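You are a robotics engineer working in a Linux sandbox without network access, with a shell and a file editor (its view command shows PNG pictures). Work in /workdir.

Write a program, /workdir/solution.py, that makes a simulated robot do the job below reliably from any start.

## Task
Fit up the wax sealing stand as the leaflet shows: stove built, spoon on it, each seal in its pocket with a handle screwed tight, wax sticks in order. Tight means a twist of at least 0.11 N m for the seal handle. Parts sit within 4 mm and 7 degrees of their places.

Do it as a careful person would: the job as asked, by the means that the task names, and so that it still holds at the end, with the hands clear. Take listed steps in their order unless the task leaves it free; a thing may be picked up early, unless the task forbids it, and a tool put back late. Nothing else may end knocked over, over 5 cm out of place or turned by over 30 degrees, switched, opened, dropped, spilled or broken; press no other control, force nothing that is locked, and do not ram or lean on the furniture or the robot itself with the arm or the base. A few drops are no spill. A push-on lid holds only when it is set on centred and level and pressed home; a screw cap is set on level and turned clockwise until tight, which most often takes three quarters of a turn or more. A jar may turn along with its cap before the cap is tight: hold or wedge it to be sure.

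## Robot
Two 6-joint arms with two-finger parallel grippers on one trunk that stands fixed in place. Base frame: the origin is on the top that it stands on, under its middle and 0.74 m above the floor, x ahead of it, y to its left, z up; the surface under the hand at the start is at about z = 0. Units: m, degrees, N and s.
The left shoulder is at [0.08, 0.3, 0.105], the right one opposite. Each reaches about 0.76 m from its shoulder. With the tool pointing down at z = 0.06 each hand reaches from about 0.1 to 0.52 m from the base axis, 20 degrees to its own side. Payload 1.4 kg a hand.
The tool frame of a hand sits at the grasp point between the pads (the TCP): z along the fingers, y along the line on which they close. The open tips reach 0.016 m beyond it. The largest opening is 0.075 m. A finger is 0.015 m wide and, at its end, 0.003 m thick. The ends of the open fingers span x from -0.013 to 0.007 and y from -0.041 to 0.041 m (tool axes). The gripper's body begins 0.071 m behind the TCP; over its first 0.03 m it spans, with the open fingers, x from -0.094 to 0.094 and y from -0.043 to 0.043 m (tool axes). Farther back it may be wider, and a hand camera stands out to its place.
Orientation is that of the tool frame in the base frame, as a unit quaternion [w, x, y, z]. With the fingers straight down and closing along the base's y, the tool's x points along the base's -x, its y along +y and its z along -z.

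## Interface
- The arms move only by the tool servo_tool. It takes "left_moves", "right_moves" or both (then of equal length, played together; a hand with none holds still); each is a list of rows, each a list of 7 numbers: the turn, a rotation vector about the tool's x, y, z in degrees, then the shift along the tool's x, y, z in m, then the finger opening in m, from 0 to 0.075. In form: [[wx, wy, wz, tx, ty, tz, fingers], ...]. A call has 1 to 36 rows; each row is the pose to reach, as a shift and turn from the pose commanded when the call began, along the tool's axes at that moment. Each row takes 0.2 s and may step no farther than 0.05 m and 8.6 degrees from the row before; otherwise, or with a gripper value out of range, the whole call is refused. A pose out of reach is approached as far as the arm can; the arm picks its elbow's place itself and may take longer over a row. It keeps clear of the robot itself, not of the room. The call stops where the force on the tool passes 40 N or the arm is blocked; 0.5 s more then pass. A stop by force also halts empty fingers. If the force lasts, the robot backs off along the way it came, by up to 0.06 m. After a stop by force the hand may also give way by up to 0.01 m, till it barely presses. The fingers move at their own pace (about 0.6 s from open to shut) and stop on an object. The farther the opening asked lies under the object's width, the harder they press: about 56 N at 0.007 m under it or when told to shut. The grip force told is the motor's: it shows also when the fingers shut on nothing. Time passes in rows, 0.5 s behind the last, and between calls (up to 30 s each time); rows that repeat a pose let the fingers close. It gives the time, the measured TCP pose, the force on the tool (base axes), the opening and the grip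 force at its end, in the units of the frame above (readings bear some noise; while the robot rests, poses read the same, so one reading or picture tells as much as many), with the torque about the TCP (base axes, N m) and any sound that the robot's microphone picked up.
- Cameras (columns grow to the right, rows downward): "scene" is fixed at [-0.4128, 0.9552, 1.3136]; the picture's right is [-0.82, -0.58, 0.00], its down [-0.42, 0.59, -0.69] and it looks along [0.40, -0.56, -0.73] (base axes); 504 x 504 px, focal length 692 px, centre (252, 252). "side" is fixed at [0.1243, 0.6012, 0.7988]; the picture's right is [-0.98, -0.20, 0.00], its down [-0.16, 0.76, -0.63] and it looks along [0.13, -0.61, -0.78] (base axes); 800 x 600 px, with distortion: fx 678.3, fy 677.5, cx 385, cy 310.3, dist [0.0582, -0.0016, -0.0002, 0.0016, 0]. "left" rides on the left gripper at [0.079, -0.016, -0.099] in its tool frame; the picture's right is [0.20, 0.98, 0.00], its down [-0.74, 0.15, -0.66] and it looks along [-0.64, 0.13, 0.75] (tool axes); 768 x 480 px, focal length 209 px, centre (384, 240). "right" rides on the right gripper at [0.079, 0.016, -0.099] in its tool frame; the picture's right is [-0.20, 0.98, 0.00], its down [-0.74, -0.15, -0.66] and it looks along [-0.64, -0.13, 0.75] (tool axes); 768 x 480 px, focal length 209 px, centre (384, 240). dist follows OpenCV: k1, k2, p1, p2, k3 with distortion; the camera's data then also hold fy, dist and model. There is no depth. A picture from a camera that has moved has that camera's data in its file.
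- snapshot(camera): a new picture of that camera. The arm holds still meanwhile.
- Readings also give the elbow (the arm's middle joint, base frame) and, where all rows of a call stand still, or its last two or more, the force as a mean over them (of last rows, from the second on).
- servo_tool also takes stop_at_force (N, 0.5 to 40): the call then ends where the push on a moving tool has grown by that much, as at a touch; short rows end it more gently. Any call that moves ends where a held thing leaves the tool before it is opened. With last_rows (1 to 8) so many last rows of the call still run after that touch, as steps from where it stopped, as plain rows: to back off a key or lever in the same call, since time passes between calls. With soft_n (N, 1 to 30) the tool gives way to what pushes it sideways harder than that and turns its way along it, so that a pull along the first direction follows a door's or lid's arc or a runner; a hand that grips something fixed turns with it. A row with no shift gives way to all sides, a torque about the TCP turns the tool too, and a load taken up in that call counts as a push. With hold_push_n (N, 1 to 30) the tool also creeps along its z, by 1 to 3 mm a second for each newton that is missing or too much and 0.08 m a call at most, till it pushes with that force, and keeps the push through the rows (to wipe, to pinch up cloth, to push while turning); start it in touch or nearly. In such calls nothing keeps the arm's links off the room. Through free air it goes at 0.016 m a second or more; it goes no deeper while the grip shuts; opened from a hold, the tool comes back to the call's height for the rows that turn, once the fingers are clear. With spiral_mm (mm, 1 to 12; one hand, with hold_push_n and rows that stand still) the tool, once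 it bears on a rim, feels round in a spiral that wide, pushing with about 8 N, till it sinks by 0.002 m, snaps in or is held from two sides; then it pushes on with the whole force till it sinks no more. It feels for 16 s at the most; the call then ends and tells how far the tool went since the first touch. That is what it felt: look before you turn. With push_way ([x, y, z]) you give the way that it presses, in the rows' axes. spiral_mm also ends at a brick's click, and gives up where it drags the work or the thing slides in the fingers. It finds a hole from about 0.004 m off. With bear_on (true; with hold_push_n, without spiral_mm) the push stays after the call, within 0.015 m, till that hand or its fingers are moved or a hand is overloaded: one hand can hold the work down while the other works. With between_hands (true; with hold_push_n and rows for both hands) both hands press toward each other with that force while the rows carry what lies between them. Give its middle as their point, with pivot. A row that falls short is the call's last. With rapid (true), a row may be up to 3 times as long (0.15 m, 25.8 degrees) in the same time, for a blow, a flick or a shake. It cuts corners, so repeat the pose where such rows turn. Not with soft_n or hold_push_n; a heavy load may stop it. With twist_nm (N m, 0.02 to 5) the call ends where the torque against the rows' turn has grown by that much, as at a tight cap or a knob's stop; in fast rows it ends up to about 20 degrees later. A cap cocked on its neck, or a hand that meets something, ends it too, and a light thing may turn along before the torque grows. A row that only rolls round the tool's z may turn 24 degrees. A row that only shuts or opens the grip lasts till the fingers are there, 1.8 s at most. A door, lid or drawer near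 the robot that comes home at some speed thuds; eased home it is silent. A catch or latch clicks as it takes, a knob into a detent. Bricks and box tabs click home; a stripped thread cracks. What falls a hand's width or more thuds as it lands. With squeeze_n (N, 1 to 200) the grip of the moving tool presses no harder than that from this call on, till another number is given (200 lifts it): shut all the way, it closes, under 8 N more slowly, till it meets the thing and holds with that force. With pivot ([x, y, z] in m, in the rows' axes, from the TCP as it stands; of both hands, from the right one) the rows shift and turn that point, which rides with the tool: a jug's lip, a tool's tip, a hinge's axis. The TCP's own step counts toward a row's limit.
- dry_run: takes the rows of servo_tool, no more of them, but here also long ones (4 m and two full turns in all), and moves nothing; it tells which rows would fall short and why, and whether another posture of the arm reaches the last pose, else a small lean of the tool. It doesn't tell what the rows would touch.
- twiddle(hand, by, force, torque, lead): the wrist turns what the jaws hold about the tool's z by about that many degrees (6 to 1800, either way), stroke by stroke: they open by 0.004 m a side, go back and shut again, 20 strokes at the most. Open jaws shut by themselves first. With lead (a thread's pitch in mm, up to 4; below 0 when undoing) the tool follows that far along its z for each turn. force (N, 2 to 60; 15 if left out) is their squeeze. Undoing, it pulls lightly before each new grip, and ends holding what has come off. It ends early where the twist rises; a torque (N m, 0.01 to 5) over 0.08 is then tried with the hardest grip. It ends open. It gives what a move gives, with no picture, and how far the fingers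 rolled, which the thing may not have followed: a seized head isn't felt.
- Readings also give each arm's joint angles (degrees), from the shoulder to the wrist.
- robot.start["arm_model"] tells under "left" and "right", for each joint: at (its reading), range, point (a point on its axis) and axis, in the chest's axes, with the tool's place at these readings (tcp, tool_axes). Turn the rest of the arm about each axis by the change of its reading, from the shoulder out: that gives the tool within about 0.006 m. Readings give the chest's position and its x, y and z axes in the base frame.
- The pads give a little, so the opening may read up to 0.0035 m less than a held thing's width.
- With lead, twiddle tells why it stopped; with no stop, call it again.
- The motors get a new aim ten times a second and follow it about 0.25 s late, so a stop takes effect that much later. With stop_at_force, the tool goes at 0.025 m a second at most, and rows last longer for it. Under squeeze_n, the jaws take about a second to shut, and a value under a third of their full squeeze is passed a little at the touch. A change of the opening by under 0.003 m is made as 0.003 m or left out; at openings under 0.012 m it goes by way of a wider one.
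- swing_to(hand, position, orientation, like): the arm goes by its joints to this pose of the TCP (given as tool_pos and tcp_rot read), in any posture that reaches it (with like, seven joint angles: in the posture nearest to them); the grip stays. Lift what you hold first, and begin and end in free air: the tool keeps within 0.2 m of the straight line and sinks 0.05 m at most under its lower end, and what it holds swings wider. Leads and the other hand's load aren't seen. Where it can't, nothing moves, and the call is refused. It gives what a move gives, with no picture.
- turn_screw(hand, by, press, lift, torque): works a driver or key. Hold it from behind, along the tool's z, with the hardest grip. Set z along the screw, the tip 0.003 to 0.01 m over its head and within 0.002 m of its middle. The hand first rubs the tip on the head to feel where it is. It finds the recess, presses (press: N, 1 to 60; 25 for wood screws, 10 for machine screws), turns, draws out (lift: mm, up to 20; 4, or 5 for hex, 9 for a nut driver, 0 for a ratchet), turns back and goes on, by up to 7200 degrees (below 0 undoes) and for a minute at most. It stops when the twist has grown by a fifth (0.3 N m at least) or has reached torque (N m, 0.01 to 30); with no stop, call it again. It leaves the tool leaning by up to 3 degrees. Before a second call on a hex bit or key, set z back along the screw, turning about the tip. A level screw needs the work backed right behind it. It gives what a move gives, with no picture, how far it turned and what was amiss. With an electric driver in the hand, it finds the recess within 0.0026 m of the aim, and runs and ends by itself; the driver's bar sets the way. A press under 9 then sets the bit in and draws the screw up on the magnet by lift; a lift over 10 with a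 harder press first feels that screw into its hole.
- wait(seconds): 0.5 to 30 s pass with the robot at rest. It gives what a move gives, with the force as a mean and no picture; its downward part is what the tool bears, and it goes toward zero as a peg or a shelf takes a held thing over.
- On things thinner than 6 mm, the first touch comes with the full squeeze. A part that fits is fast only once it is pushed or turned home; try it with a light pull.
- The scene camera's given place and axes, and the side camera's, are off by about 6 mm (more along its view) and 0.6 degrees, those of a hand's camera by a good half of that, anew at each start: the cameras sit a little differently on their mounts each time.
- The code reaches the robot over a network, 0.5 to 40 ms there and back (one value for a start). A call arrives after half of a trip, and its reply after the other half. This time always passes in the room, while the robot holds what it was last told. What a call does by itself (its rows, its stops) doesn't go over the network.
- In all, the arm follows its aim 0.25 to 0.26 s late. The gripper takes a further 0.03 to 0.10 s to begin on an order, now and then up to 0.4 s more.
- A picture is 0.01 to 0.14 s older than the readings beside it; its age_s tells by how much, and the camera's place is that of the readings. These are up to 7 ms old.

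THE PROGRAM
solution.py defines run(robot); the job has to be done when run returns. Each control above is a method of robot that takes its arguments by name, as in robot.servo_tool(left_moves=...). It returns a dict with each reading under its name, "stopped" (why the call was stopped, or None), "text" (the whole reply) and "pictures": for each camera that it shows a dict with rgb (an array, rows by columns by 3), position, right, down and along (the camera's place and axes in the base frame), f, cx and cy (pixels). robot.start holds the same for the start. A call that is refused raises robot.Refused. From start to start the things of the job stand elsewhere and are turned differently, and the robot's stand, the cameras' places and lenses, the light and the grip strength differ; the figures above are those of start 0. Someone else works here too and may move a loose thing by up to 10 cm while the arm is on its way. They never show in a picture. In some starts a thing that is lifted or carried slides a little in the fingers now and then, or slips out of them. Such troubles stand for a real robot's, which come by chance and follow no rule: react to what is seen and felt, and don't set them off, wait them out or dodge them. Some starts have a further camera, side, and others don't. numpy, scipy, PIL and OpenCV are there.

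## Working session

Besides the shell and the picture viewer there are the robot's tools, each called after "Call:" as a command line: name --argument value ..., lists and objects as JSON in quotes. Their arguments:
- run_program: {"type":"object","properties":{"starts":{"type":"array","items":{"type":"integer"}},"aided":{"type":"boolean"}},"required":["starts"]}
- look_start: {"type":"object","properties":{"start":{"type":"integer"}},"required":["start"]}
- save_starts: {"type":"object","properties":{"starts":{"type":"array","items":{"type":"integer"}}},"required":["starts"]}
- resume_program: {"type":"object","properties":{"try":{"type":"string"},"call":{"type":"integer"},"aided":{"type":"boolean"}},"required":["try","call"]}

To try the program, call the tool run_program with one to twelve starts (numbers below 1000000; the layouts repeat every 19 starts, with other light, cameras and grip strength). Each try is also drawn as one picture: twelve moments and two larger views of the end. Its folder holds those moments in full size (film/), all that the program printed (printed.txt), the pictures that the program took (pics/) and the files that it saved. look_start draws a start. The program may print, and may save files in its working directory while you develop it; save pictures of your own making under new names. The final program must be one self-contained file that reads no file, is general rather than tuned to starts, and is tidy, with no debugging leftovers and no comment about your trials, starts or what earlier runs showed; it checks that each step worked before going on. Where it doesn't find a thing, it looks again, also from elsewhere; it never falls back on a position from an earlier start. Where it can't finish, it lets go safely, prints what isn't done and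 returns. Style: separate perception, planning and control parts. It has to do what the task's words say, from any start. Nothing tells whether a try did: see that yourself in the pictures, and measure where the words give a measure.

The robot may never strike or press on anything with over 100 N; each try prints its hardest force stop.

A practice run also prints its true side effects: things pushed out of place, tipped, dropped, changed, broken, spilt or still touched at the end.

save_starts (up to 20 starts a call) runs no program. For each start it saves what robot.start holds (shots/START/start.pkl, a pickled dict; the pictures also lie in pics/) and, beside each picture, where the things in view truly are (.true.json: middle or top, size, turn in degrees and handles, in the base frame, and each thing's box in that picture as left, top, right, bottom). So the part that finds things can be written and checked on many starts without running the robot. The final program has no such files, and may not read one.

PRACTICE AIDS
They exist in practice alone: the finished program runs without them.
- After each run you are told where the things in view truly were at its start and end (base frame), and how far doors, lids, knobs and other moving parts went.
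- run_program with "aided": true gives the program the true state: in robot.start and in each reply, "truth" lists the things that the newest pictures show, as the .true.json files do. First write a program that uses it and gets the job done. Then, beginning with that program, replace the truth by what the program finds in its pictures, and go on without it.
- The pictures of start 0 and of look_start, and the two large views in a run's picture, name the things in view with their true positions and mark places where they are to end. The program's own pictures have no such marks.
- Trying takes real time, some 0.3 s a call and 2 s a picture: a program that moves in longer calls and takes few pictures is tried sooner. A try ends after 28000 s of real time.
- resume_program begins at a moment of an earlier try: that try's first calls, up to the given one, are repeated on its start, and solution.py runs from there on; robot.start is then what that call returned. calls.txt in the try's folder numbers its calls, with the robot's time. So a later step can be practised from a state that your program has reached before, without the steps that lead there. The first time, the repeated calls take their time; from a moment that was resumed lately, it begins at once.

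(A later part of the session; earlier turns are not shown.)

```bash
cd /workdir && cat src/70_skills.py
```

```text
def ramp(*stages):
    """A stroke through stages, each a tool pose, a force, and the number of rows that lead to it."""
    stroke = [stages[0][:2]]
    for (start, before, _), (end, after, rows) in zip(stages, stages[1:]):
        stroke += [(nudged(start, gap(end, start) * share), before + (after - before) * share)
                   for share in np.arange(1, rows + 1) / rows]
    return stroke


class Worker:
    """The two arms, the first at work and the second parked, and what they can do with a part."""

    PUSH = 2.0  # N: enough to feel a part into its seat, too little to shove the stand
    EMPTY = 0.003  # the opening under which the fingers hold nothing
    TWIST = 0.17  # N m over the free twist: a handle is tight, with a margin for the reading
    SCREW_SQUEEZE = 25  # N: the pads slip before a thread is overloaded
    MOST_PICTURES = 32  # in one survey
    FINDING_VIEWS = (-0.06, 0.13, 0.17, 10, 10), (-0.09, 0.05, 0.18, 20, 15), (-0.08, 0.2, 0.18, -20, 15)
    CALIBRATING_VIEWS = (-0.05, 0.05, 0.15, 40, 25), (-0.11, 0.08, 0.15, -20, 10), (-0.04, 0.11, 0.15, 10, 25)
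    # How far from its last place a part is sought, how far beyond the board, and from what distance.
    SEARCHES = (0.13, 0.05, 0.28), (0.24, 0.09, 0.24), (np.inf, 0.05, 0.31), (np.inf, 0.13, 0.23)

    def __init__(self, robot, scene):
        self.scene = scene
        self.arms = [Arm(robot, side, scene) for side in ('right', 'left')]
        self.expect_parked()

    # ---- getting about

    def expect_parked(self):
        for arm, other in self.arms, self.arms[::-1]:
            arm.kinematics.other = other.kinematics.capsules(other.kinematics.parked)

    def park(self, arm):
        if np.abs(arm.kinematics.parked - arm.joints).max() > rad(5):
            arm.follow(plan_route(arm, arm.kinematics.parked, arm.fingers, Relief(self.scene.bodies())))

    def use(self, arm):
        if arm is not self.arms[0]:
            self.park(self.arms[0])
            self.arms.reverse()

    def withdraw(self):
        self.park(self.arms[0])

    @staticmethod
    def swing(arm, x, y, z, roll, pitch):
        """Move high over the table to a view that is given for the left arm; returns whether the arm gets there."""
        side = np.sign(arm.kinematics.base[1])
        yaw = heading(np.array([x, side * y]) - arm.calibration.state[:2]) + side * rad(roll)
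        try:
            arm.follow(joint_steps(arm.joints, arm.path_of(tool_pose((x, side * y, z), yaw, rad(pitch)))))
        except Refusal:
            return False
        return True

    def get_bearings(self):
        """Have each arm find the stand and calibrate itself on it; returns the pictures taken."""
        pictures = []
        for arm in self.arms:
            arm.follow(joint_steps(arm.joints, arm.kinematics.rest - rad([0, 16, -6, 0, 0, 0])))
        for arm in self.arms[::-1]:
            if not any(self.swing(arm, *view) and arm.find_stand() for view in self.FINDING_VIEWS):
                raise Trouble('the stand is not in sight')
            pictures += [arm.look() for view in self.CALIBRATING_VIEWS if self.swing(arm, *view)]
            self.scene.robot = frame(np.r_[arm.calibration.state[:2] - arm.kinematics.base, 0])
            if arm is not self.arms[0]:
                self.park(arm)
        return pictures

    # ---- looking around

    def survey(self, points, distance, times, pictures=(), least=1):
        """Add to pictures till each point is seen so many times, from different sides and within a distance."""
        lookouts = Lookouts(self.arms, points, distance, Relief(self.scene.bodies()))
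        pictures = [picture for picture in pictures if picture.located]
        for picture in pictures:
            lookouts.note(picture)
        for _ in range(self.MOST_PICTURES - len(pictures)):
            arm, tool = lookouts.next(self.arms[0], times, least)
            if arm is None:
                break
            try:
                self.use(arm)
                arm.fingers = FULL_OPENING
                arm.travel(tool)
            except Refusal:
                continue
            if arm.look().located:
                pictures.append(arm.picture)
                lookouts.note(arm.picture)
        log(' survey', len(points), distance, len(pictures), (lookouts.counts < times).sum())
        return pictures

    def review(self, parts):
        """Look afresh at some parts, and at where the lost ones were; returns the pictures."""
        known = [part for part in parts if part.pose is not None and not self.scene.covered(part)]
        points = [carry(self.scene.pose(part), part.kind.middle) for part in known]
        points += [carry(part.last, part.kind.middle) for part in self.scene.parts if part.last is not None]
        pictures = self.survey(np.array(points), 0.24, 2) if points else []
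        for part in known if pictures else ():
            self.scene.track(part, pictures)
        return pictures

    def seek(self, parts, pictures=()):
        """Look for those of some parts that are lost: near where they were, then everywhere."""
        for radius, margin, distance in self.SEARCHES:
            lost, points = [part for part in parts if part.pose is None], self.scene.ground(margin)
            lasts = np.reshape([part.last[:2, 3] for part in lost if part.last is not None], (-1, 1, 2))
            apart = np.linalg.norm(points[:, :2] - lasts, axis=2).min(0, initial=np.inf)
            if lost and (apart <= radius).any():
                pictures = self.survey(points[apart <= radius], distance, 1, pictures, 2)
                if pictures:
                    Finder(self.scene, pictures).find(lost)
                log(' seek', radius, [(p.kind.name, p.pose is not None and (carry(p.pose, p.kind.middle) * 1e3).round(), p.pose is not None and true_at(p, self.scene)) for p in lost])
                pictures = ()
        for part in parts:
            part.last = None

    # ---- taking, holding and letting go

    def pick(self, part, plan):
        arm, pictures, planned = plan.arm, [], part.pose
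        self.use(arm)
        arm.fingers = min(plan.width + 2 * plan.room, FULL_OPENING)
        arm.travel(backed(part.pose @ plan.grasp, HOVER))
        for height in (HOVER, 0.012, 0, 0, 0):
            if pictures:
                arm.line(backed(part.pose @ plan.grasp, height))
            pictures.append(arm.look())
            part.pose = planned
            self.scene.track(part, pictures)
            if part.pose is None:
                raise Trouble(f'the {part.kind.name} is not where it was')
            miss = gap(arm.tool, backed(part.pose @ plan.grasp, height))
            log('  pick', height, fmt(miss), pictures[-1].counts)
            if height == 0 and np.linalg.norm(miss[:3]) < 0.0016:
                break
        if np.linalg.norm(miss[:3]) > 0.006:
            raise Trouble(f'the hand does not get to the {part.kind.name}')
        arm.grip(0, part.kind.squeeze)
        # The pads centre the part between them and square it up.
        pose = inv(arm.tool) @ part.pose
        gripped = pose @ plan.grasp
        pose = shifted(turned(pose, turn_between(gripped[:3, 1], Y), gripped[:3, 3]), -gripped[1, 3] * Y)
        arm.load, part.pose = Load(part, pose, pose, arm.opening), None
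        log('  gripped', arm.opening, plan.width)
        if not -0.0045 < arm.opening - plan.width < 0.002:
            self.let_go(arm)
            raise Trouble(f'the {part.kind.name} is not gripped as planned')
        arm.line(backed(arm.tool, 0.008), backed(arm.tool, HOVER), step=0.008)
        self.regard(arm, arm.look())

    def fit_load(self, arm, views, tries):
        """Fit the held part to pictures, given with their cameras' poses in the tool."""
        screens = [(shape, inv(arm.tool) @ pose) for shape, pose in self.scene.screens(arm.held)]
        return fit_in_hand(arm.load.part.kind, arm.load.known, views, screens, tries)

    def regard(self, arm, picture, tries=20):
        """See by the hand's own camera whether the held part has slid."""
        load = arm.load
        if arm.opening < self.EMPTY:
            raise Trouble(f'the {load.part.kind.name} has slipped out')
        kept, best = self.fit_load(arm, [(picture, picture.mount)], tries)
        fit = best if best.support > kept.support + 0.06 else kept
        slide = np.linalg.norm(carry(fit.pose - load.known, load.part.kind.shape.corners), axis=1).max()
        load.doubtful |= slide > 0.002 or (tries > 0 and fit.support < 0.3) or abs(arm.opening - load.opening) > 0.0015
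        log('   in hand', fmt(gap(fit.pose, load.known)), fit.count, '%.2f %.2f' % (kept.support, best.support), '%.1f' % (slide * 1e3), arm.opening, 'DOUBT' * int(load.doubtful), true_held(arm, kept.pose))
        load.pose, load.opening = kept.pose, arm.opening

    def witness(self, arm):
        """Have the other arm look at the held part from the side: the hand's own camera cannot tell how far it slid."""
        other, load, views = self.arms[1], arm.load, [(arm.picture, arm.picture.mount)]
        other.kinematics.other, other.fingers = arm.kinematics.capsules(arm.joints), FULL_OPENING
        load.part.pose = arm.held
        for tool in plan_side_views(other, arm, Relief(self.scene.bodies()))[:20:4]:
            try:
                other.travel(tool)
            except Refusal:
                continue
            picture = other.look()
            camera = inv(arm.tool) @ picture.pose
            hulls = [on_finger(hull, np.sign(camera[1, 3]), arm.opening) for hull in FINGER_HULLS] + [BODY_HULL]
            picture.leave_out(carry(arm.tool, hull) for hull in hulls)
            if picture.located:
                views.append((picture, camera))
                break
        self.park(other)
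        self.expect_parked()
        load.part.pose = None
        kept, best = self.fit_load(arm, views, 60)
        fit = best if best.support > kept.support + 0.1 / len(views) ** 2 else kept
        log('   WITNESS', len(views), (views[-1][1][:3, 3] * 1e3).round(), fmt(gap(fit.pose, load.known)), fit.count, '%.2f %.2f' % (kept.support, best.support), true_held(arm, fit.pose))
        load.pose, load.known, load.doubtful = fit.pose, fit.pose, False
        if fit.support < 0.25:
            raise Trouble(f'it is not clear how the {load.part.kind.name} sits in the hand')

    def let_go(self, arm):
        """Open the fingers and back off; the part counts as lost. Returns pictures of where it was let go."""
        self.scene.lose(arm.load.part, arm.held)
        arm.load = None
        arm.grip(max(arm.opening, 0.008) + 0.002 + 2 * FINGER_ROOM)
        beside = arm.look()
        self.back_off(arm)
        return [beside, arm.look()]

    @staticmethod
    def back_off(arm):
        for height in (HOVER, 0.02, 0.01):
            try:
                return arm.line(backed(arm.tool, height), step=0.008)
            except Refusal:
                continue

    def set_down(self, arm, target):
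        """Put the held part on the board at a pose."""
        arm.travel(backed(target @ inv(arm.load.pose), 0.015))
        self.regard(arm, arm.look())
        tool = target @ inv(arm.load.pose)
        stroke = ramp((arm.tool, 0 * Z, 0), (shifted(tool, 0.003 * Z), 0 * Z, 3), (tool, -Z, 3), (tool, 0 * Z, 1))
        arm.press(stroke, 0 * Z)
        part = arm.load.part
        self.let_go(arm)
        self.seek([part], self.review([]))

    def free_hands(self):
        """Get the working hand clear and empty, and the other arm parked."""
        arm = self.arms[0]
        self.park(self.arms[1])
        self.expect_parked()
        if arm.load:
            arm.load.part.pose = None
            arm.grip(0, arm.load.part.kind.squeeze)
            if arm.opening < self.EMPTY:
                self.scene.lose(arm.load.part, self.scene.dropped(arm.load.part.kind, arm.held))
                arm.load = None
        if not arm.load and arm.fingers == 0:
            arm.grip(arm.opening + 2 * FINGER_ROOM)
        if arm.tool[2, 3] < 0.14:
            self.back_off(arm)
        if arm.load:
            self.set_down(arm, plan_aside(arm, Relief(self.scene.bodies())))

    def recover(self, place):
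        """After trouble at a place: free the hands, see what has become of the parts around, and seek the lost ones."""
        self.scene.landmarks.doubt_stand(0.002)
        for arm in self.arms:
            arm.calibration.doubt_base(0.001)
        self.free_hands()
        pictures = self.review([part for part in self.scene.parts if part.pose is not None
                                and np.linalg.norm(self.scene.pose(part)[:2, 3] - place[:2]) < 0.12])
        self.seek([part for part in self.scene.parts if part.last is not None], pictures)

    # ---- fitting

    def insert(self, arm, seat, turn):
        """Feel the held part into its seat: leaning, so that its low edge dips in, sliding it home, then upright.
        Returns whether it went all the way down."""
        def tool(ahead, height, lean):
            return feeling_pose(self.scene.stand @ seat.pose @ turn, seat, lead, ahead, height, lean) @ inv(load.pose)

        def depth():
            return gap(tool(0, 0, 0), arm.tool)[2]

        load, back, push = arm.load, -0.002 * bool(seat.tilt), -self.PUSH * Z
        clear = 0.003 + np.abs(np.sin(seat.tilt)) * np.abs(load.part.kind.shape.solids[0].rings[0]).max()
        for attempt in range(5):
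            leads = plan_lead(arm, seat, self.scene.stand @ seat.pose @ turn, Relief(self.scene.bodies()))
            lead = leads[attempt % len(leads)]
            (arm.line if attempt else arm.travel)(tool(back, clear + 0.008 + 0.006 * load.doubtful, 1))
            self.regard(arm, arm.look())
            if load.doubtful or FORCE_WITNESS:
                self.witness(arm)
            miss = arm.settle(lambda: tool(back, clear, 1), 0.0016 if seat.tilt else 0.001)
            self.regard(arm, arm.picture, 0)
            log('  hover', deg(heading(lead)).round(), fmt(gap(arm.tool, tool(back, clear, 1))), arm.picture.counts, self.scene.landmarks.stand * 1e3)
            load.doubtful |= miss > 0.004
            if load.doubtful:
                continue
            slide, foot = self.PUSH * lead * bool(seat.tilt), load.pose[:3, 3]
            stages = [(arm.tool, 0 * Z, 0), (tool(back, 0, 1), 0 * Z, 2), (tool(back, 0, 1), push, 2)]
            if seat.tilt:
                stages += [(tool(0.0005, -0.001, 1), push + slide, 6), (tool(0.0005, -0.003, 0), push + slide / 3, 6)]
            arm.press(ramp(*stages, (tool(0, -min(seat.depth, 0.006), 0), push, 3)), foot)
            self.scene.landmarks.doubt_stand(0.001)
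            self.regard(arm, arm.look(), 0)
            log('  felt', fmt(gap(arm.tool, tool(0, 0, 0))), arm.force, self.scene.landmarks.stand * 1e3)
            if depth() > 0.0025:
                for harder in (1, 2.5):
                    rows = 2 + int((seat.depth - depth()) / 0.004)
                    arm.press(ramp((arm.tool, push, 0), (tool(0, -seat.depth, 0), harder * push, max(rows, 2))), foot)
                    self.regard(arm, arm.look(), 0)
                    log('  down', fmt(gap(arm.tool, tool(0, 0, 0))), arm.force, self.scene.landmarks.stand * 1e3)
                    if depth() > seat.depth - 0.0025:
                        break
                arm.press(ramp((arm.tool, push, 0), (arm.tool, 0 * Z, 2)), foot)
                return depth() > seat.depth - 0.0035 and not load.doubtful
            arm.press(ramp((arm.tool, push, 0), (arm.tool, 0 * Z, 1), (shifted(arm.tool, 0.008 * Z), 0 * Z, 3)), foot)
            load.doubtful = True
        raise Trouble(f'the {load.part.kind.name} does not go in')

    def place(self, arm, seat, turn):
        """Leave the held part in a seat, and see that it sits there."""
        part = arm.load.part
        home, pictures = self.insert(arm, seat, turn), self.let_go(arm)
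        if home:
            part.pose, part.last = self.scene.stand @ seat.pose @ turn, None
            self.scene.accept(part, seat)
            self.scene.track(part, pictures)
        if not part.seat:
            self.seek([part], self.review([]))
            if not self.scene.accept(part, seat):
                raise Trouble(f'the {part.kind.name} does not sit in its place')
        log('  seated', home, true_at(part, self.scene))

    def tighten(self, handle):
        """Screw a handle down stroke by stroke till one meets the twist; squeeze harder if the pads slip early."""
        arm, arc = plan_strokes(self.arms, self.scene.pose(handle), Relief(self.scene.bodies([handle])))
        if arm is None:
            raise Impasse('no arm can turn the handle')
        self.use(arm)
        opening = arm.fingers = 0.026 + 2 * STROKE_ROOM
        arm.travel(backed(self.scene.pose(handle) @ arc[0], 0.02))
        arm.look()
        log('  strokes', arm.side, len(arc), deg(arm.path_of(self.scene.pose(handle) @ arc[[0, -1]])).round().tolist())
        arm.settle(lambda: self.scene.pose(handle) @ arc[0], 0.0025)
        bulb, bottom = carry(inv(arc[0]), 0.055 * Z), handle.seat.pose[2, 3] - handle.seat.thread
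        share, turned_by, twist, firm, free = (len(arc) - 1) / STROKE_STEPS, 0, 0, 0, []
        while turned_by < 6 and firm < 6 and twist < self.TWIST:
            if turned_by:
                arm.follow(arm.path_of(self.scene.pose(handle) @ arc[-2::-1]))
                arm.look()
            miss = gap(arm.tool, self.scene.pose(handle) @ arc[0])  # DEV
            arm.grip(0, self.SCREW_SQUEEZE * 1.2 ** max(firm - 1, 0))
            if not 0.021 < arm.opening < 0.028:
                raise Trouble('the handle is not gripped as planned')
            arm.press([(tool, -self.PUSH * Z) for tool in self.scene.pose(handle) @ arc], bulb)
            twist = arm.moment[2] - np.median(free or 0)
            firm = firm + 1 if twist > self.TWIST / 2 else 0
            free += [arm.moment[2]] * (not firm)
            log('   stroke', '%.2f' % turned_by, fmt(miss), arm.opening, '%.2f' % twist, self.scene.landmarks.stand * 1e3, true_at(handle, self.scene))
            arm.grip(opening)
            self.scene.landmarks.doubt_stand(0.0003)
            turned_by, handle.pose[2, 3] = turned_by + share, max(bottom, handle.pose[2, 3] - share * THREAD_PITCH)
        beside = arm.look()
        self.back_off(arm)
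        self.scene.track(handle, [beside, arm.look()])
        handle.tight = twist >= self.TWIST and handle.seat is not None and handle.pose[2, 3] < bottom + 0.0025
        if not handle.tight:
            raise Trouble('the handle does not screw down tight')
```

```bash
cd /workdir && cp tmp/stress.py solution.py && ./py -c "
import solution
print('ok')"
```

```text
ok
```

Call:
run_program --starts '[3000,3001,3002,3003,3004,3005,3006,3007]' --aided true

```text
start 3000: the program ran to its end; ended at 1044 s after 660 calls; force stops 0; side effects: none; picture: runs/026_start3000/film.png
truly, at the start (base frame, m): tea light middle [0.146, 0.167, 0.016], turned -29.0 degrees; stove leg middle [0.327, 0.19, 0.044], turned -90.0 degrees; stove leg middle [0.372, 0.19, 0.044], turned -90.0 degrees; stove leg middle [0.417, 0.19, 0.044], turned -90.0 degrees; stove plate middle [0.206, 0.029, 0.013], turned -35.0 degrees; melting spoon middle [0.233, 0.147, 0.016], turned 113.0 degrees; square seal middle [0.295, -0.185, 0.023], turned -61.0 degrees; hexagon seal middle [0.453, -0.215, 0.023], turned -90.0 degrees; oval seal middle [0.244, -0.147, 0.023], turned 129.0 degrees; sealing wax stick middle [0.372, 0.255, 0.054], turned -90.0 degrees; sealing wax stick middle [0.417, 0.255, 0.054], turned -90.0 degrees; sealing wax stick middle [0.327, 0.255, 0.054], turned -90.0 degrees; seal handle middle [0.256, -0.285, 0.02], turned -128.0 degrees; seal handle middle [0.428, -0.379, 0.02], turned -74.0 degrees; seal handle middle [0.346, -0.259, 0.02], turned 52.0 degrees; sealing stand middle [0.357, -0.01, 0.051], turned -90.0 degrees
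truly, at the end (base frame, m): tea light middle [0.383, 0.03, 0.04], turned -77.0 degrees; stove leg middle [0.405, 0.043, 0.054], turned -87.0 degrees; stove leg middle [0.382, 0.003, 0.054], turned -115.0 degrees; stove leg middle [0.359, 0.043, 0.054], turned -124.0 degrees; stove plate middle [0.388, 0.032, 0.085], turned 30.0 degrees; melting spoon middle [0.382, 0.071, 0.088], turned -92.0 degrees; square seal middle [0.393, -0.05, 0.045], turned -90.0 degrees; hexagon seal middle [0.393, -0.116, 0.045], turned -90.0 degrees; oval seal middle [0.325, -0.083, 0.045], turned 90.0 degrees; sealing wax stick middle [0.313, 0.102, 0.064], turned -90.0 degrees; sealing wax stick middle [0.313, 0.062, 0.064], turned 0.0 degrees; sealing wax stick middle [0.313, 0.022, 0.064], turned 180.0 degrees; seal handle middle [0.393, -0.05, 0.09], turned -86.0 degrees; seal handle middle [0.393, -0.116, 0.09], turned -118.0 degrees; seal handle middle [0.325, -0.083, 0.09], turned 158.0 degrees; sealing stand middle [0.357, -0.01, 0.051], turned -90.0 degrees
The stand is fitted up.

start 3001: the program ran to its end; ended at 1092 s after 708 calls; force stops 0; side effects: none; picture: runs/026_start3001/film.png
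truly, at the start (base frame, m): tea light middle [0.184, 0.077, 0.016], turned 176.0 degrees; stove leg middle [0.377, 0.24, 0.044], turned -90.0 degrees; stove leg middle [0.422, 0.24, 0.044], turned -90.0 degrees; stove leg middle [0.467, 0.24, 0.044], turned -90.0 degrees; stove plate middle [0.282, 0.004, 0.013], turned -77.0 degrees; melting spoon middle [0.191, 0.244, 0.012], turned -167.0 degrees; square seal middle [0.308, -0.094, 0.023], turned 3.0 degrees; hexagon seal middle [0.448, -0.163, 0.023], turned -76.0 degrees; oval seal middle [0.322, -0.139, 0.023], turned -81.0 degrees; sealing wax stick middle [0.422, 0.305, 0.054], turned -90.0 degrees; sealing wax stick middle [0.467, 0.305, 0.054], turned -90.0 degrees; sealing wax stick middle [0.377, 0.305, 0.054], turned -90.0 degrees; seal handle middle [0.405, -0.332, 0.018], turned -92.0 degrees; seal handle middle [0.402, -0.265, 0.02], turned -6.0 degrees; seal handle middle [0.333, -0.291, 0.02], turned 29.0 degrees; sealing stand middle [0.407, 0.04, 0.051], turned -90.0 degrees
truly, at the end (base frame, m): tea light middle [0.431, 0.082, 0.04], turned -153.0 degrees; stove leg middle [0.453, 0.095, 0.054], turned -107.0 degrees; stove leg middle [0.431, 0.055, 0.054], turned -112.0 degrees; stove leg middle [0.408, 0.094, 0.054], turned -113.0 degrees; stove plate middle [0.43, 0.075, 0.085], turned -90.0 degrees; melting spoon middle [0.429, 0.124, 0.088], turned -90.0 degrees; square seal middle [0.443, 0.001, 0.045], turned -90.0 degrees; hexagon seal middle [0.443, -0.065, 0.045], turned -89.0 degrees; oval seal middle [0.375, -0.033, 0.045], turned -89.0 degrees; sealing wax stick middle [0.361, 0.153, 0.064], turned -88.0 degrees; sealing wax stick middle [0.361, 0.113, 0.064], turned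 -90.0 degrees; sealing wax stick middle [0.361, 0.073, 0.064], turned -90.0 degrees; seal handle middle [0.375, -0.033, 0.09], turned -126.0 degrees; seal handle middle [0.443, 0.001, 0.09], turned -108.0 degrees; seal handle middle [0.443, -0.065, 0.09], turned -125.0 degrees; blue work board middle [0.347, 0.04, 0.013], turned -90.0 degrees
The stand is fitted up.

start 3002: the program ran to its end; ended at 1194 s after 751 calls; force stops 0; side effects: none; picture: runs/026_start3002/film.png
truly, at the start (base frame, m): tea light middle [0.249, 0.32, 0.016], turned -78.0 degrees; stove leg middle [0.327, 0.19, 0.044], turned -90.0 degrees; stove leg middle [0.372, 0.19, 0.044], turned -90.0 degrees; stove leg middle [0.417, 0.19, 0.044], turned -90.0 degrees; stove plate middle [0.158, 0.071, 0.013], turned -123.0 degrees; melting spoon middle [0.125, -0.116, 0.011], turned -111.0 degrees; square seal middle [0.294, -0.182, 0.023], turned 8.0 degrees; hexagon seal middle [0.448, -0.206, 0.023], turned 130.0 degrees; oval seal middle [0.285, -0.228, 0.023], turned 86.0 degrees; sealing wax stick middle [0.372, 0.255, 0.054], turned -90.0 degrees; sealing wax stick middle [0.417, 0.255, 0.054], turned -90.0 degrees; sealing wax stick middle [0.327, 0.255, 0.054], turned -90.0 degrees; seal handle middle [0.424, -0.344, 0.02], turned 30.0 degrees; seal handle middle [0.47, -0.294, 0.016], turned -48.0 degrees; seal handle middle [0.265, -0.371, 0.02], turned -54.0 degrees; sealing stand middle [0.357, -0.01, 0.051], turned -90.0 degrees
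truly, at the end (base frame, m): tea light middle [0.382, 0.03, 0.04], turned -153.0 degrees; stove leg middle [0.405, 0.043, 0.054], turned -106.0 degrees; stove leg middle [0.382, 0.003, 0.054], turned -120.0 degrees; stove leg middle [0.359, 0.043, 0.054], turned -99.0 degrees; stove plate middle [0.388, 0.033, 0.085], turned 29.0 degrees; melting spoon middle [0.381, 0.073, 0.088], turned -90.0 degrees; square seal middle [0.393, -0.05, 0.045], turned 0.0 degrees; hexagon seal middle [0.393, -0.116, 0.045], turned 150.0 degrees; oval seal middle [0.325, -0.083, 0.045], turned 91.0 degrees; sealing wax stick middle [0.313, 0.102, 0.064], turned -90.0 degrees; sealing wax stick middle [0.313, 0.062, 0.064], turned -91.0 degrees; sealing wax stick middle [0.313, 0.022, 0.064], turned -180.0 degrees; seal handle middle [0.393, -0.116, 0.09], turned -161.0 degrees; seal handle middle [0.325, -0.083, 0.09], turned -160.0 degrees; seal handle middle [0.393, -0.05, 0.09], turned -173.0 degrees; sealing stand middle [0.357, -0.01, 0.051], turned -90.0 degrees
The stand is fitted up.

start 3003: the program ran to its end; ended at 1380 s after 717 calls; force stops 0; side effects: none; picture: runs/026_start3003/film.png
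truly, at the start (base frame, m): tea light middle [0.244, 0.298, 0.016], turned 16.0 degrees; stove leg middle [0.377, 0.24, 0.044], turned -90.0 degrees; stove leg middle [0.422, 0.24, 0.044], turned -90.0 degrees; stove leg middle [0.467, 0.24, 0.044], turned -90.0 degrees; stove plate middle [0.169, 0.055, 0.011], turned -57.0 degrees; melting spoon middle [0.286, 0.18, 0.016], turned 105.0 degrees; square seal middle [0.492, -0.175, 0.023], turned -112.0 degrees; hexagon seal middle [0.357, -0.14, 0.023], turned -150.0 degrees; oval seal middle [0.309, -0.152, 0.023], turned 70.0 degrees; sealing wax stick middle [0.422, 0.305, 0.054], turned -90.0 degrees; sealing wax stick middle [0.467, 0.305, 0.054], turned -90.0 degrees; sealing wax stick middle [0.377, 0.305, 0.054], turned -90.0 degrees; seal handle middle [0.398, -0.285, 0.021], turned -71.0 degrees; seal handle middle [0.366, -0.186, 0.021], turned 148.0 degrees; seal handle middle [0.324, -0.204, 0.021], turned -70.0 degrees; sealing stand middle [0.407, 0.04, 0.051], turned -90.0 degrees
truly, at the end (base frame, m): tea light middle [0.432, 0.08, 0.04], turned 148.0 degrees; stove leg middle [0.455, 0.093, 0.054], turned -124.0 degrees; stove leg middle [0.346, 0.235, 0.022], turned -72.0 degrees; stove leg middle [0.432, 0.053, 0.054], turned -117.0 degrees; stove plate middle [0.169, 0.055, 0.011], turned -57.0 degrees; melting spoon middle [0.286, 0.18, 0.016], turned 104.0 degrees; square seal middle [0.442, 0.0, 0.045], turned -90.0 degrees; hexagon seal middle [0.442, -0.066, 0.045], turned -150.0 degrees; oval seal middle [0.374, -0.033, 0.045], turned 91.0 degrees; sealing wax stick middle [0.363, 0.152, 0.064], turned -1.0 degrees; sealing wax stick middle [0.363, 0.112, 0.064], turned -90.0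 degrees; sealing wax stick middle [0.363, 0.072, 0.064], turned -90.0 degrees; seal handle middle [0.442, 0.0, 0.09], turned -112.0 degrees; seal handle middle [0.442, -0.066, 0.09], turned -158.0 degrees; seal handle middle [0.374, -0.033, 0.09], turned -125.0 degrees; blue work board middle [0.347, 0.04, 0.013], turned -90.0 degrees

start 3004: the program ran to its end; ended at 1151 s after 700 calls; force stops 0; side effects: none; picture: runs/026_start3004/film.png
truly, at the start (base frame, m): tea light middle [0.281, 0.291, 0.016], turned -112.0 degrees; stove leg middle [0.377, 0.24, 0.044], turned -90.0 degrees; stove leg middle [0.422, 0.24, 0.044], turned -90.0 degrees; stove leg middle [0.467, 0.24, 0.044], turned -90.0 degrees; stove plate middle [0.271, -0.162, 0.013], turned -65.0 degrees; melting spoon middle [0.199, 0.233, 0.015], turned 65.0 degrees; square seal middle [0.475, -0.136, 0.023], turned 170.0 degrees; hexagon seal middle [0.293, -0.081, 0.023], turned 64.0 degrees; oval seal middle [0.351, -0.143, 0.023], turned -19.0 degrees; sealing wax stick middle [0.422, 0.305, 0.054], turned -90.0 degrees; sealing wax stick middle [0.467, 0.305, 0.054], turned -90.0 degrees; sealing wax stick middle [0.377, 0.305, 0.054], turned -90.0 degrees; seal handle middle [0.396, -0.266, 0.02], turned 25.0 degrees; seal handle middle [0.323, -0.289, 0.02], turned -52.0 degrees; seal handle middle [0.368, -0.2, 0.02], turned 5.0 degrees; sealing stand middle [0.407, 0.04, 0.051], turned -90.0 degrees
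truly, at the end (base frame, m): tea light middle [0.432, 0.081, 0.04], turned -129.0 degrees; stove leg middle [0.432, 0.054, 0.054], turned -103.0 degrees; stove leg middle [0.408, 0.094, 0.054], turned -105.0 degrees; stove plate middle [0.432, 0.074, 0.085], turned -89.0 degrees; melting spoon middle [0.432, 0.123, 0.088], turned -88.0 degrees; square seal middle [0.443, 0.001, 0.045], turned 90.0 degrees; hexagon seal middle [0.443, -0.066, 0.045], turned 30.0 degrees; oval seal middle [0.375, -0.033, 0.045], turned -89.0 degrees; sealing wax stick middle [0.363, 0.152, 0.064], turned -90.0 degrees; sealing wax stick middle [0.362, 0.112, 0.064], turned -90.0 degrees; sealing wax stick middle [0.363, 0.072, 0.064], turned -90.0 degrees; seal handle middle [0.443, 0.001, 0.09], turned -163.0 degrees; seal handle middle [0.443, -0.066, 0.09], turned -112.0 degrees; seal handle middle [0.375, -0.033, 0.09], turned -159.0 degrees; blue work board middle [0.347, 0.04, 0.013], turned -90.0 degrees; sealing stand middle [0.407, 0.04, 0.051], turned -90.0 degrees
The stand is fitted up.

start 3005: the program ran to its end; ended at 1231 s after 738 calls; force stops 0; side effects: none; picture: runs/026_start3005/film.png
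truly, at the start (base frame, m): tea light middle [0.183, 0.124, 0.016], turned -130.0 degrees; stove leg middle [0.377, 0.14, 0.044], turned -90.0 degrees; stove leg middle [0.422, 0.14, 0.044], turned -90.0 degrees; stove leg middle [0.467, 0.14, 0.044], turned -90.0 degrees; stove plate middle [0.192, -0.142, 0.013], turned 26.0 degrees; melting spoon middle [0.26, -0.118, 0.016], turned 91.0 degrees; square seal middle [0.501, -0.282, 0.023], turned 92.0 degrees; hexagon seal middle [0.311, -0.078, 0.023], turned -174.0 degrees; oval seal middle [0.3, -0.208, 0.023], turned -24.0 degrees; sealing wax stick middle [0.422, 0.205, 0.054], turned -90.0 degrees; sealing wax stick middle [0.467, 0.205, 0.054], turned -90.0 degrees; sealing wax stick middle [0.377, 0.205, 0.054], turned -90.0 degrees; seal handle middle [0.422, -0.315, 0.021], turned 167.0 degrees; seal handle middle [0.407, -0.395, 0.021], turned 33.0 degrees; seal handle middle [0.341, -0.411, 0.02], turned -68.0 degrees; sealing stand middle [0.407, -0.06, 0.051], turned -90.0 degrees
truly, at the end (base frame, m): tea light middle [0.432, -0.019, 0.04], turned -142.0 degrees; stove leg middle [0.432, -0.046, 0.054], turned -114.0 degrees; stove leg middle [0.454, -0.006, 0.054], turned -97.0 degrees; stove leg middle [0.408, -0.006, 0.054], turned -132.0 degrees; stove plate middle [0.437, -0.016, 0.085], turned 30.0 degrees; melting spoon middle [0.431, 0.024, 0.088], turned -90.0 degrees; square seal middle [0.443, -0.1, 0.045], turned 90.0 degrees; hexagon seal middle [0.443, -0.166, 0.045], turned 30.0 degrees; oval seal middle [0.375, -0.132, 0.045], turned -89.0 degrees; sealing wax stick middle [0.362, 0.052, 0.064], turned -90.0 degrees; sealing wax stick middle [0.362, 0.013, 0.064], turned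 -91.0 degrees; sealing wax stick middle [0.362, -0.027, 0.064], turned -180.0 degrees; seal handle middle [0.375, -0.132, 0.09], turned -144.0 degrees; seal handle middle [0.443, -0.166, 0.09], turned -113.0 degrees; seal handle middle [0.443, -0.1, 0.09], turned -117.0 degrees; sealing stand middle [0.406, -0.06, 0.051], turned -90.0 degrees
The stand is fitted up.

start 3006: the program ran to its end; ended at 1186 s after 703 calls; force stops 0; side effects: none; picture: runs/026_start3006/film.png
truly, at the start (base frame, m): tea light middle [0.232, 0.371, 0.016], turned -154.0 degrees; stove leg middle [0.377, 0.24, 0.044], turned -90.0 degrees; stove leg middle [0.422, 0.24, 0.044], turned -90.0 degrees; stove leg middle [0.467, 0.24, 0.044], turned -90.0 degrees; stove plate middle [0.231, 0.074, 0.013], turned -179.0 degrees; melting spoon middle [0.261, 0.18, 0.016], turned 12.0 degrees; square seal middle [0.3, -0.136, 0.023], turned 153.0 degrees; hexagon seal middle [0.487, -0.134, 0.023], turned -16.0 degrees; oval seal middle [0.299, 0.001, 0.023], turned 90.0 degrees; sealing wax stick middle [0.422, 0.305, 0.054], turned -90.0 degrees; sealing wax stick middle [0.467, 0.305, 0.054], turned -90.0 degrees; sealing wax stick middle [0.377, 0.305, 0.054], turned -90.0 degrees; seal handle middle [0.48, -0.311, 0.021], turned 112.0 degrees; seal handle middle [0.316, -0.239, 0.021], turned -94.0 degrees; seal handle middle [0.419, -0.329, 0.02], turned 88.0 degrees; sealing stand middle [0.407, 0.04, 0.051], turned -90.0 degrees
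truly, at the end (base frame, m): tea light middle [0.431, 0.081, 0.04], turned 98.0 degrees; stove leg middle [0.454, 0.094, 0.054], turned -116.0 degrees; stove leg middle [0.382, 0.286, 0.013], turned -91.0 degrees; stove leg middle [0.431, 0.054, 0.054], turned -119.0 degrees; stove plate middle [0.231, 0.074, 0.013], turned -179.0 degrees; melting spoon middle [0.261, 0.18, 0.016], turned 12.0 degrees; square seal middle [0.442, 0.001, 0.045], turned -180.0 degrees; hexagon seal middle [0.443, -0.065, 0.045], turned -30.0 degrees; oval seal middle [0.375, -0.033, 0.045], turned 91.0 degrees; sealing wax stick middle [0.362, 0.152, 0.064], turned 90.0 degrees; sealing wax stick middle [0.362, 0.112, 0.064], turned -90.0 degrees; sealing wax stick middle [0.362, 0.072, 0.064], turned -90.0 degrees; seal handle middle [0.443, -0.065, 0.09], turned 132.0 degrees; seal handle middle [0.375, -0.033, 0.09], turned 82.0 degrees; seal handle middle [0.442, 0.001, 0.09], turned -171.0 degrees; blue work board middle [0.347, 0.04, 0.013], turned -90.0 degrees

start 3007: the program ran to its end; ended at 1232 s after 780 calls; force stops 0; side effects: none; picture: runs/026_start3007/film.png
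truly, at the start (base frame, m): tea light middle [0.21, 0.222, 0.016], turned 115.0 degrees; stove leg middle [0.377, 0.14, 0.044], turned -90.0 degrees; stove leg middle [0.422, 0.14, 0.044], turned -90.0 degrees; stove leg middle [0.467, 0.14, 0.044], turned -90.0 degrees; stove plate middle [0.19, -0.011, 0.013], turned 125.0 degrees; melting spoon middle [0.226, 0.116, 0.015], turned 1.0 degrees; square seal middle [0.414, -0.245, 0.023], turned 16.0 degrees; hexagon seal middle [0.494, -0.279, 0.023], turned 153.0 degrees; oval seal middle [0.297, -0.13, 0.023], turned 157.0 degrees; sealing wax stick middle [0.422, 0.205, 0.054], turned -90.0 degrees; sealing wax stick middle [0.467, 0.205, 0.054], turned -90.0 degrees; sealing wax stick middle [0.377, 0.205, 0.054], turned -90.0 degrees; seal handle middle [0.536, -0.306, 0.015], turned -137.0 degrees; seal handle middle [0.558, -0.355, 0.011], turned -145.0 degrees; seal handle middle [0.339, -0.421, 0.02], turned 72.0 degrees; sealing stand middle [0.407, -0.06, 0.051], turned -90.0 degrees
truly, at the end (base frame, m): tea light middle [0.43, -0.019, 0.04], turned 92.0 degrees; stove leg middle [0.454, -0.006, 0.054], turned -93.0 degrees; stove leg middle [0.408, -0.006, 0.054], turned 91.0 degrees; stove leg middle [0.431, -0.046, 0.054], turned -136.0 degrees; stove plate middle [0.425, -0.016, 0.085], turned 150.0 degrees; melting spoon middle [0.43, 0.023, 0.088], turned -90.0 degrees; square seal middle [0.442, -0.099, 0.045], turned 0.0 degrees; hexagon seal middle [0.442, -0.165, 0.045], turned 150.0 degrees; oval seal middle [0.374, -0.132, 0.045], turned 91.0 degrees; sealing wax stick middle [0.361, 0.053, 0.064], turned -90.0 degrees; sealing wax stick middle [0.361, 0.013, 0.064], turned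 0.0 degrees; sealing wax stick middle [0.362, -0.027, 0.064], turned -90.0 degrees; seal handle middle [0.374, -0.132, 0.09], turned -14.0 degrees; seal handle middle [0.442, -0.165, 0.09], turned -138.0 degrees; seal handle middle [0.442, -0.099, 0.09], turned 157.0 degrees; sealing stand middle [0.406, -0.059, 0.051], turned -90.0 degrees
The stand is fitted up.
```

```bash
cd /workdir && for n in 3003 3006; do echo == $n; grep -n -E "INJECT|TROUBLE|seek|END|inspect|Error|stock" runs/026_start$n/my.txt | cut -c1-260 | head -50; done
```

```text
== 3003
34:stock [('red wax stick', array([ 15., 265.,  54.]), '(15 265 54 y-90 t0)'), ('green wax stick', array([ 60., 265.,  54.]), '(60 265 54 y-90 t0)'), ('blue wax stick', array([-30., 265.,  54.]), '(-30 265 54 y-90 t0)'), ('stove leg', array([ 15., 200.,  44.])
37:TROUBLE the tea light is not where it was t 128/43 attempt:2380 fill:2369 pick:2087
42: seek 0.13 [('tea light', array([-102.,  274.,   18.]), '(-102 274 16 y20 t0)')]
54:INJECT drop tea light 12 18 [-28.8 122.5 144.7]
55:TROUBLE injected drop t 166/71 attempt:2380 fill:2370 place:2258 insert:31
74: seek 0.13 [('stove leg', array([-27., 202.,  44.]), '(-28 202 44 y-90 t7)'), ('tea light', array([-63., 170.,  16.]), '(-63 170 16 y-114 t180)')]
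120:INJECT drop stove leg 3 13 [-26.  206.  105.9]
121:TROUBLE injected drop t 280/143 attempt:2380 fill:2370 place:2258 insert:31
137: seek 0.13 [('stove leg', False, False)]
149: seek 0.24 [('stove leg', array([-59., 194.,  13.]), '(-60 195 23 y-72 t111)')]
170:TROUBLE the stove leg is not where it was t 394/196 attempt:2380 fill:2366 plan:2356 pick:2087
185: seek 0.13 [('stove leg', array([ 12., 123.,  73.]), '(48 53 54 y-124 t0)')]
188:TROUBLE the stove leg is not where it was t 419/205 attempt:2380 fill:2369 pick:2087
202: seek 0.13 [('stove leg', array([-53., 194.,  26.]), '(-60 195 23 y-72 t111)')]
205:TROUBLE the stove leg is not where it was t 452/218 attempt:2380 fill:2366 plan:2356 pick:2087
221: seek 0.13 [('stove leg', array([48., 97., 47.]), '(48 53 54 y-124 t0)')]
224:TROUBLE the stove leg is not where it was t 495/233 attempt:2380 fill:2366 plan:2356 pick:2087
238: seek 0.13 [('stove leg', array([-60., 193.,  13.]), '(-60 195 23 y-72 t111)')]
241:TROUBLE the stove leg is not where it was t 533/245 attempt:2380 fill:2366 plan:2356 pick:2087
257: seek 0.13 [('stove leg', array([45., 95., 43.]), '(48 53 54 y-124 t0)')]
260:TROUBLE the stove leg is not where it was t 568/256 attempt:2380 fill:2366 plan:2356 pick:2087
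274: seek 0.13 [('stove leg', array([-54., 198.,  26.]), '(-60 195 23 y-72 t111)')]
279:TROUBLE the stove leg is not where it was t 604/270 attempt:2380 fill:2366 plan:2356 pick:2087
295: seek 0.13 [('stove leg', array([-52., 194.,  13.]), '(-60 195 23 y-72 t111)')]
298:TROUBLE the stove leg is not where it was t 644/284 attempt:2380 fill:2366 plan:2356 pick:2087
313: seek 0.13 [('stove leg', array([ 50., 108.,  45.]), '(48 53 54 y-124 t0)')]
361:INJECT drop oval seal 6 10 [ -65.  -130.3   76.3]
362:TROUBLE injected drop t 748/353 attempt:2380 fill:2370 place:2258 insert:31
370: seek 0.13 [('seal handle', array([ -39., -222.,   20.]), '(-39 -222 20 y73 t84)'), ('oval seal', array([ -88., -172.,   23.]), '(-88 -172 23 y75 t0)')]
391:TROUBLE the seal handle is not where it was t 805/388 attempt:2380 fill:2369 pick:2087
397: seek 0.13 [('seal handle', array([  -5., -324.,   20.]), '(-5 -324 20 y3 t84)')]
466:INJECT drop red wax stick 6 11 [-15.7 186.3  70.8]
467:TROUBLE injected drop t 957/485 attempt:2380 fill:2370 place:2258 insert:31
474: seek 0.13 [('red wax stick', array([  5., 207.,  26.]), '(1 191 31 y91 t90)')]
477:TROUBLE the red wax stick is not where it was t 990/501 attempt:2380 fill:2366 plan:2356 pick:2087
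492: seek 0.13 [('red wax stick', array([  2., 205.,  30.]), '(1 191 31 y91 t90)'), ('stove leg', False, False)]
504: seek 0.24 [('stove leg', array([-55., 195.,  26.]), '(-60 195 22 y-72 t111)')]
516:TROUBLE the hand does not get to the red wax stick t 1109/550 attempt:2380 fill:2366 plan:2356 pick:2093
533:TROUBLE the hand does not get to the red wax stick t 1130/565 attempt:2380 fill:2366 plan:2356 pick:2093
558: seek 0.13 [('red wax stick', array([-178.,  258.,   14.]), '(-178 245 15 y-179 t90)')]
619:inspect 1325/695
635:TROUBLE the stove leg is not where it was t 1380/717 attempt:2380 fill:2369 pick:2087
666:    if len(TROUBLES)>=18 or float(main.now(job).split('/')[0])>2500: raise RuntimeError('dev cap')
668:RuntimeError: dev cap
== 3006
22:stock [('red wax stick', array([ 15., 265.,  54.]), '(15 265 54 y-90 t0)'), ('green wax stick', array([ 60., 265.,  54.]), '(60 265 54 y-90 t0)'), ('blue wax stick', array([-30., 265.,  54.]), '(-30 265 54 y-90 t0)'), ('stove leg', array([-30., 200.,  44.])
32:INJECT drop tea light 8 20 [-98.1 273.6 121. ]
33:TROUBLE injected drop t 127/51 attempt:2380 fill:2370 place:2258 insert:31
43: seek 0.13 [('tea light', array([-136.,  306.,   16.]), '(-136 306 16 y-174 t0)')]
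91:INJECT drop stove leg 3 12 [-27.1 204.4 105.9]
92:TROUBLE injected drop t 222/118 attempt:2380 fill:2370 place:2258 insert:31
102: seek 0.13 [('stove leg', array([-25., 247.,  13.]), '(-25 246 13 y-91 t90)')]
123:TROUBLE there is no way to take the stove leg to its place t 287/156 attempt:2380 fill:2366 plan:2360
131:TROUBLE there is no way to take the stove leg to its place t 306/165 attempt:2380 fill:2366 plan:2360
139:TROUBLE there is no way to take the stove leg to its place t 326/173 attempt:2380 fill:2366 plan:2360
153:TROUBLE stopped in row 6 (right hand): the held thing left the tool; the commanded pose is now the measured one t 353/189 attempt:2380 fill:2369 pick:2104 line:1925 _follow:82 follow:1915 send:1898
157: seek 0.13 [('square seal', array([-110., -178.,   23.]), '(-110 -178 23 y155 t0)')]
167:INJECT drop square seal 7 16 [ -68.9 -136.6   98.2]
168:TROUBLE injected drop t 386/211 attempt:2380 fill:2370 place:2258 insert:31
173: seek 0.13 [('square seal', array([ -98., -165.,   23.]), '(-98 -165 23 y158 t0)')]
232:TROUBLE the seal handle is not where it was t 502/296 attempt:2380 fill:2369 pick:2087
236: seek 0.13 [('seal handle', array([ -86., -280.,   20.]), '(-86 -280 20 y-20 t84)')]
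268:INJECT drop seal handle 9 16 [ -41.3 -137.9  215.1]
269:TROUBLE injected drop t 582/342 attempt:2380 fill:2370 place:2258 insert:31
275: seek 0.13 [('seal handle', array([  -5., -251.,   20.]), '(-6 -251 20 y63 t84)')]
278:TROUBLE the seal handle is not where it was t 612/356 attempt:2380 fill:2369 pick:2087
282: seek 0.13 [('seal handle', array([  78., -349.,   20.]), '(78 -350 20 y38 t84)')]
296:TROUBLE stopped in row 6 (right hand): the held thing left the tool; the commanded pose is now the measured one t 650/381 attempt:2380 fill:2369 pick:2104 line:1925 _follow:82 follow:1915 send:1898
300: seek 0.13 [('seal handle', array([  85., -348.,   20.]), '(84 -349 21 y23 t85)')]
352:INJECT drop red wax stick 10 15 [-76.2 151.7 133.7]
353:TROUBLE injected drop t 789/466 attempt:2380 fill:2370 place:2258 insert:31
358: seek 0.13 [('red wax stick', array([-91., 179.,  14.]), '(-94 179 15 y-83 t90)')]
372: seek 0.13 [('red wax stick', array([-141.,  298.,   14.]), '(-141 298 15 y-30 t90)')]
384:TROUBLE the hand does not get to the red wax stick t 852/511 attempt:2380 fill:2369 pick:2093
458:inspect 1004/627
474:TROUBLE there is no way to take the stove leg to its place t 1076/653 attempt:2380 fill:2366 plan:2360
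479:TROUBLE there is no way to take the stove leg to its place t 1095/662 attempt:2380 fill:2366 plan:2360
484:TROUBLE there is no way to take the stove leg to its place t 1115/671 attempt:2380 fill:2366 plan:2360
485:inspect 1115/671
503:TROUBLE there is no way to take the stove leg to its place t 1166/694 attempt:2380 fill:2366 plan:2360
508:TROUBLE there is no way to take the stove leg to its place t 1186/703 attempt:2380 fill:2366 plan:2360
539:    if len(TROUBLES)>=18 or float(main.now(job).split('/')[0])>2500: raise RuntimeError('dev cap')
541:RuntimeError: dev cap
```

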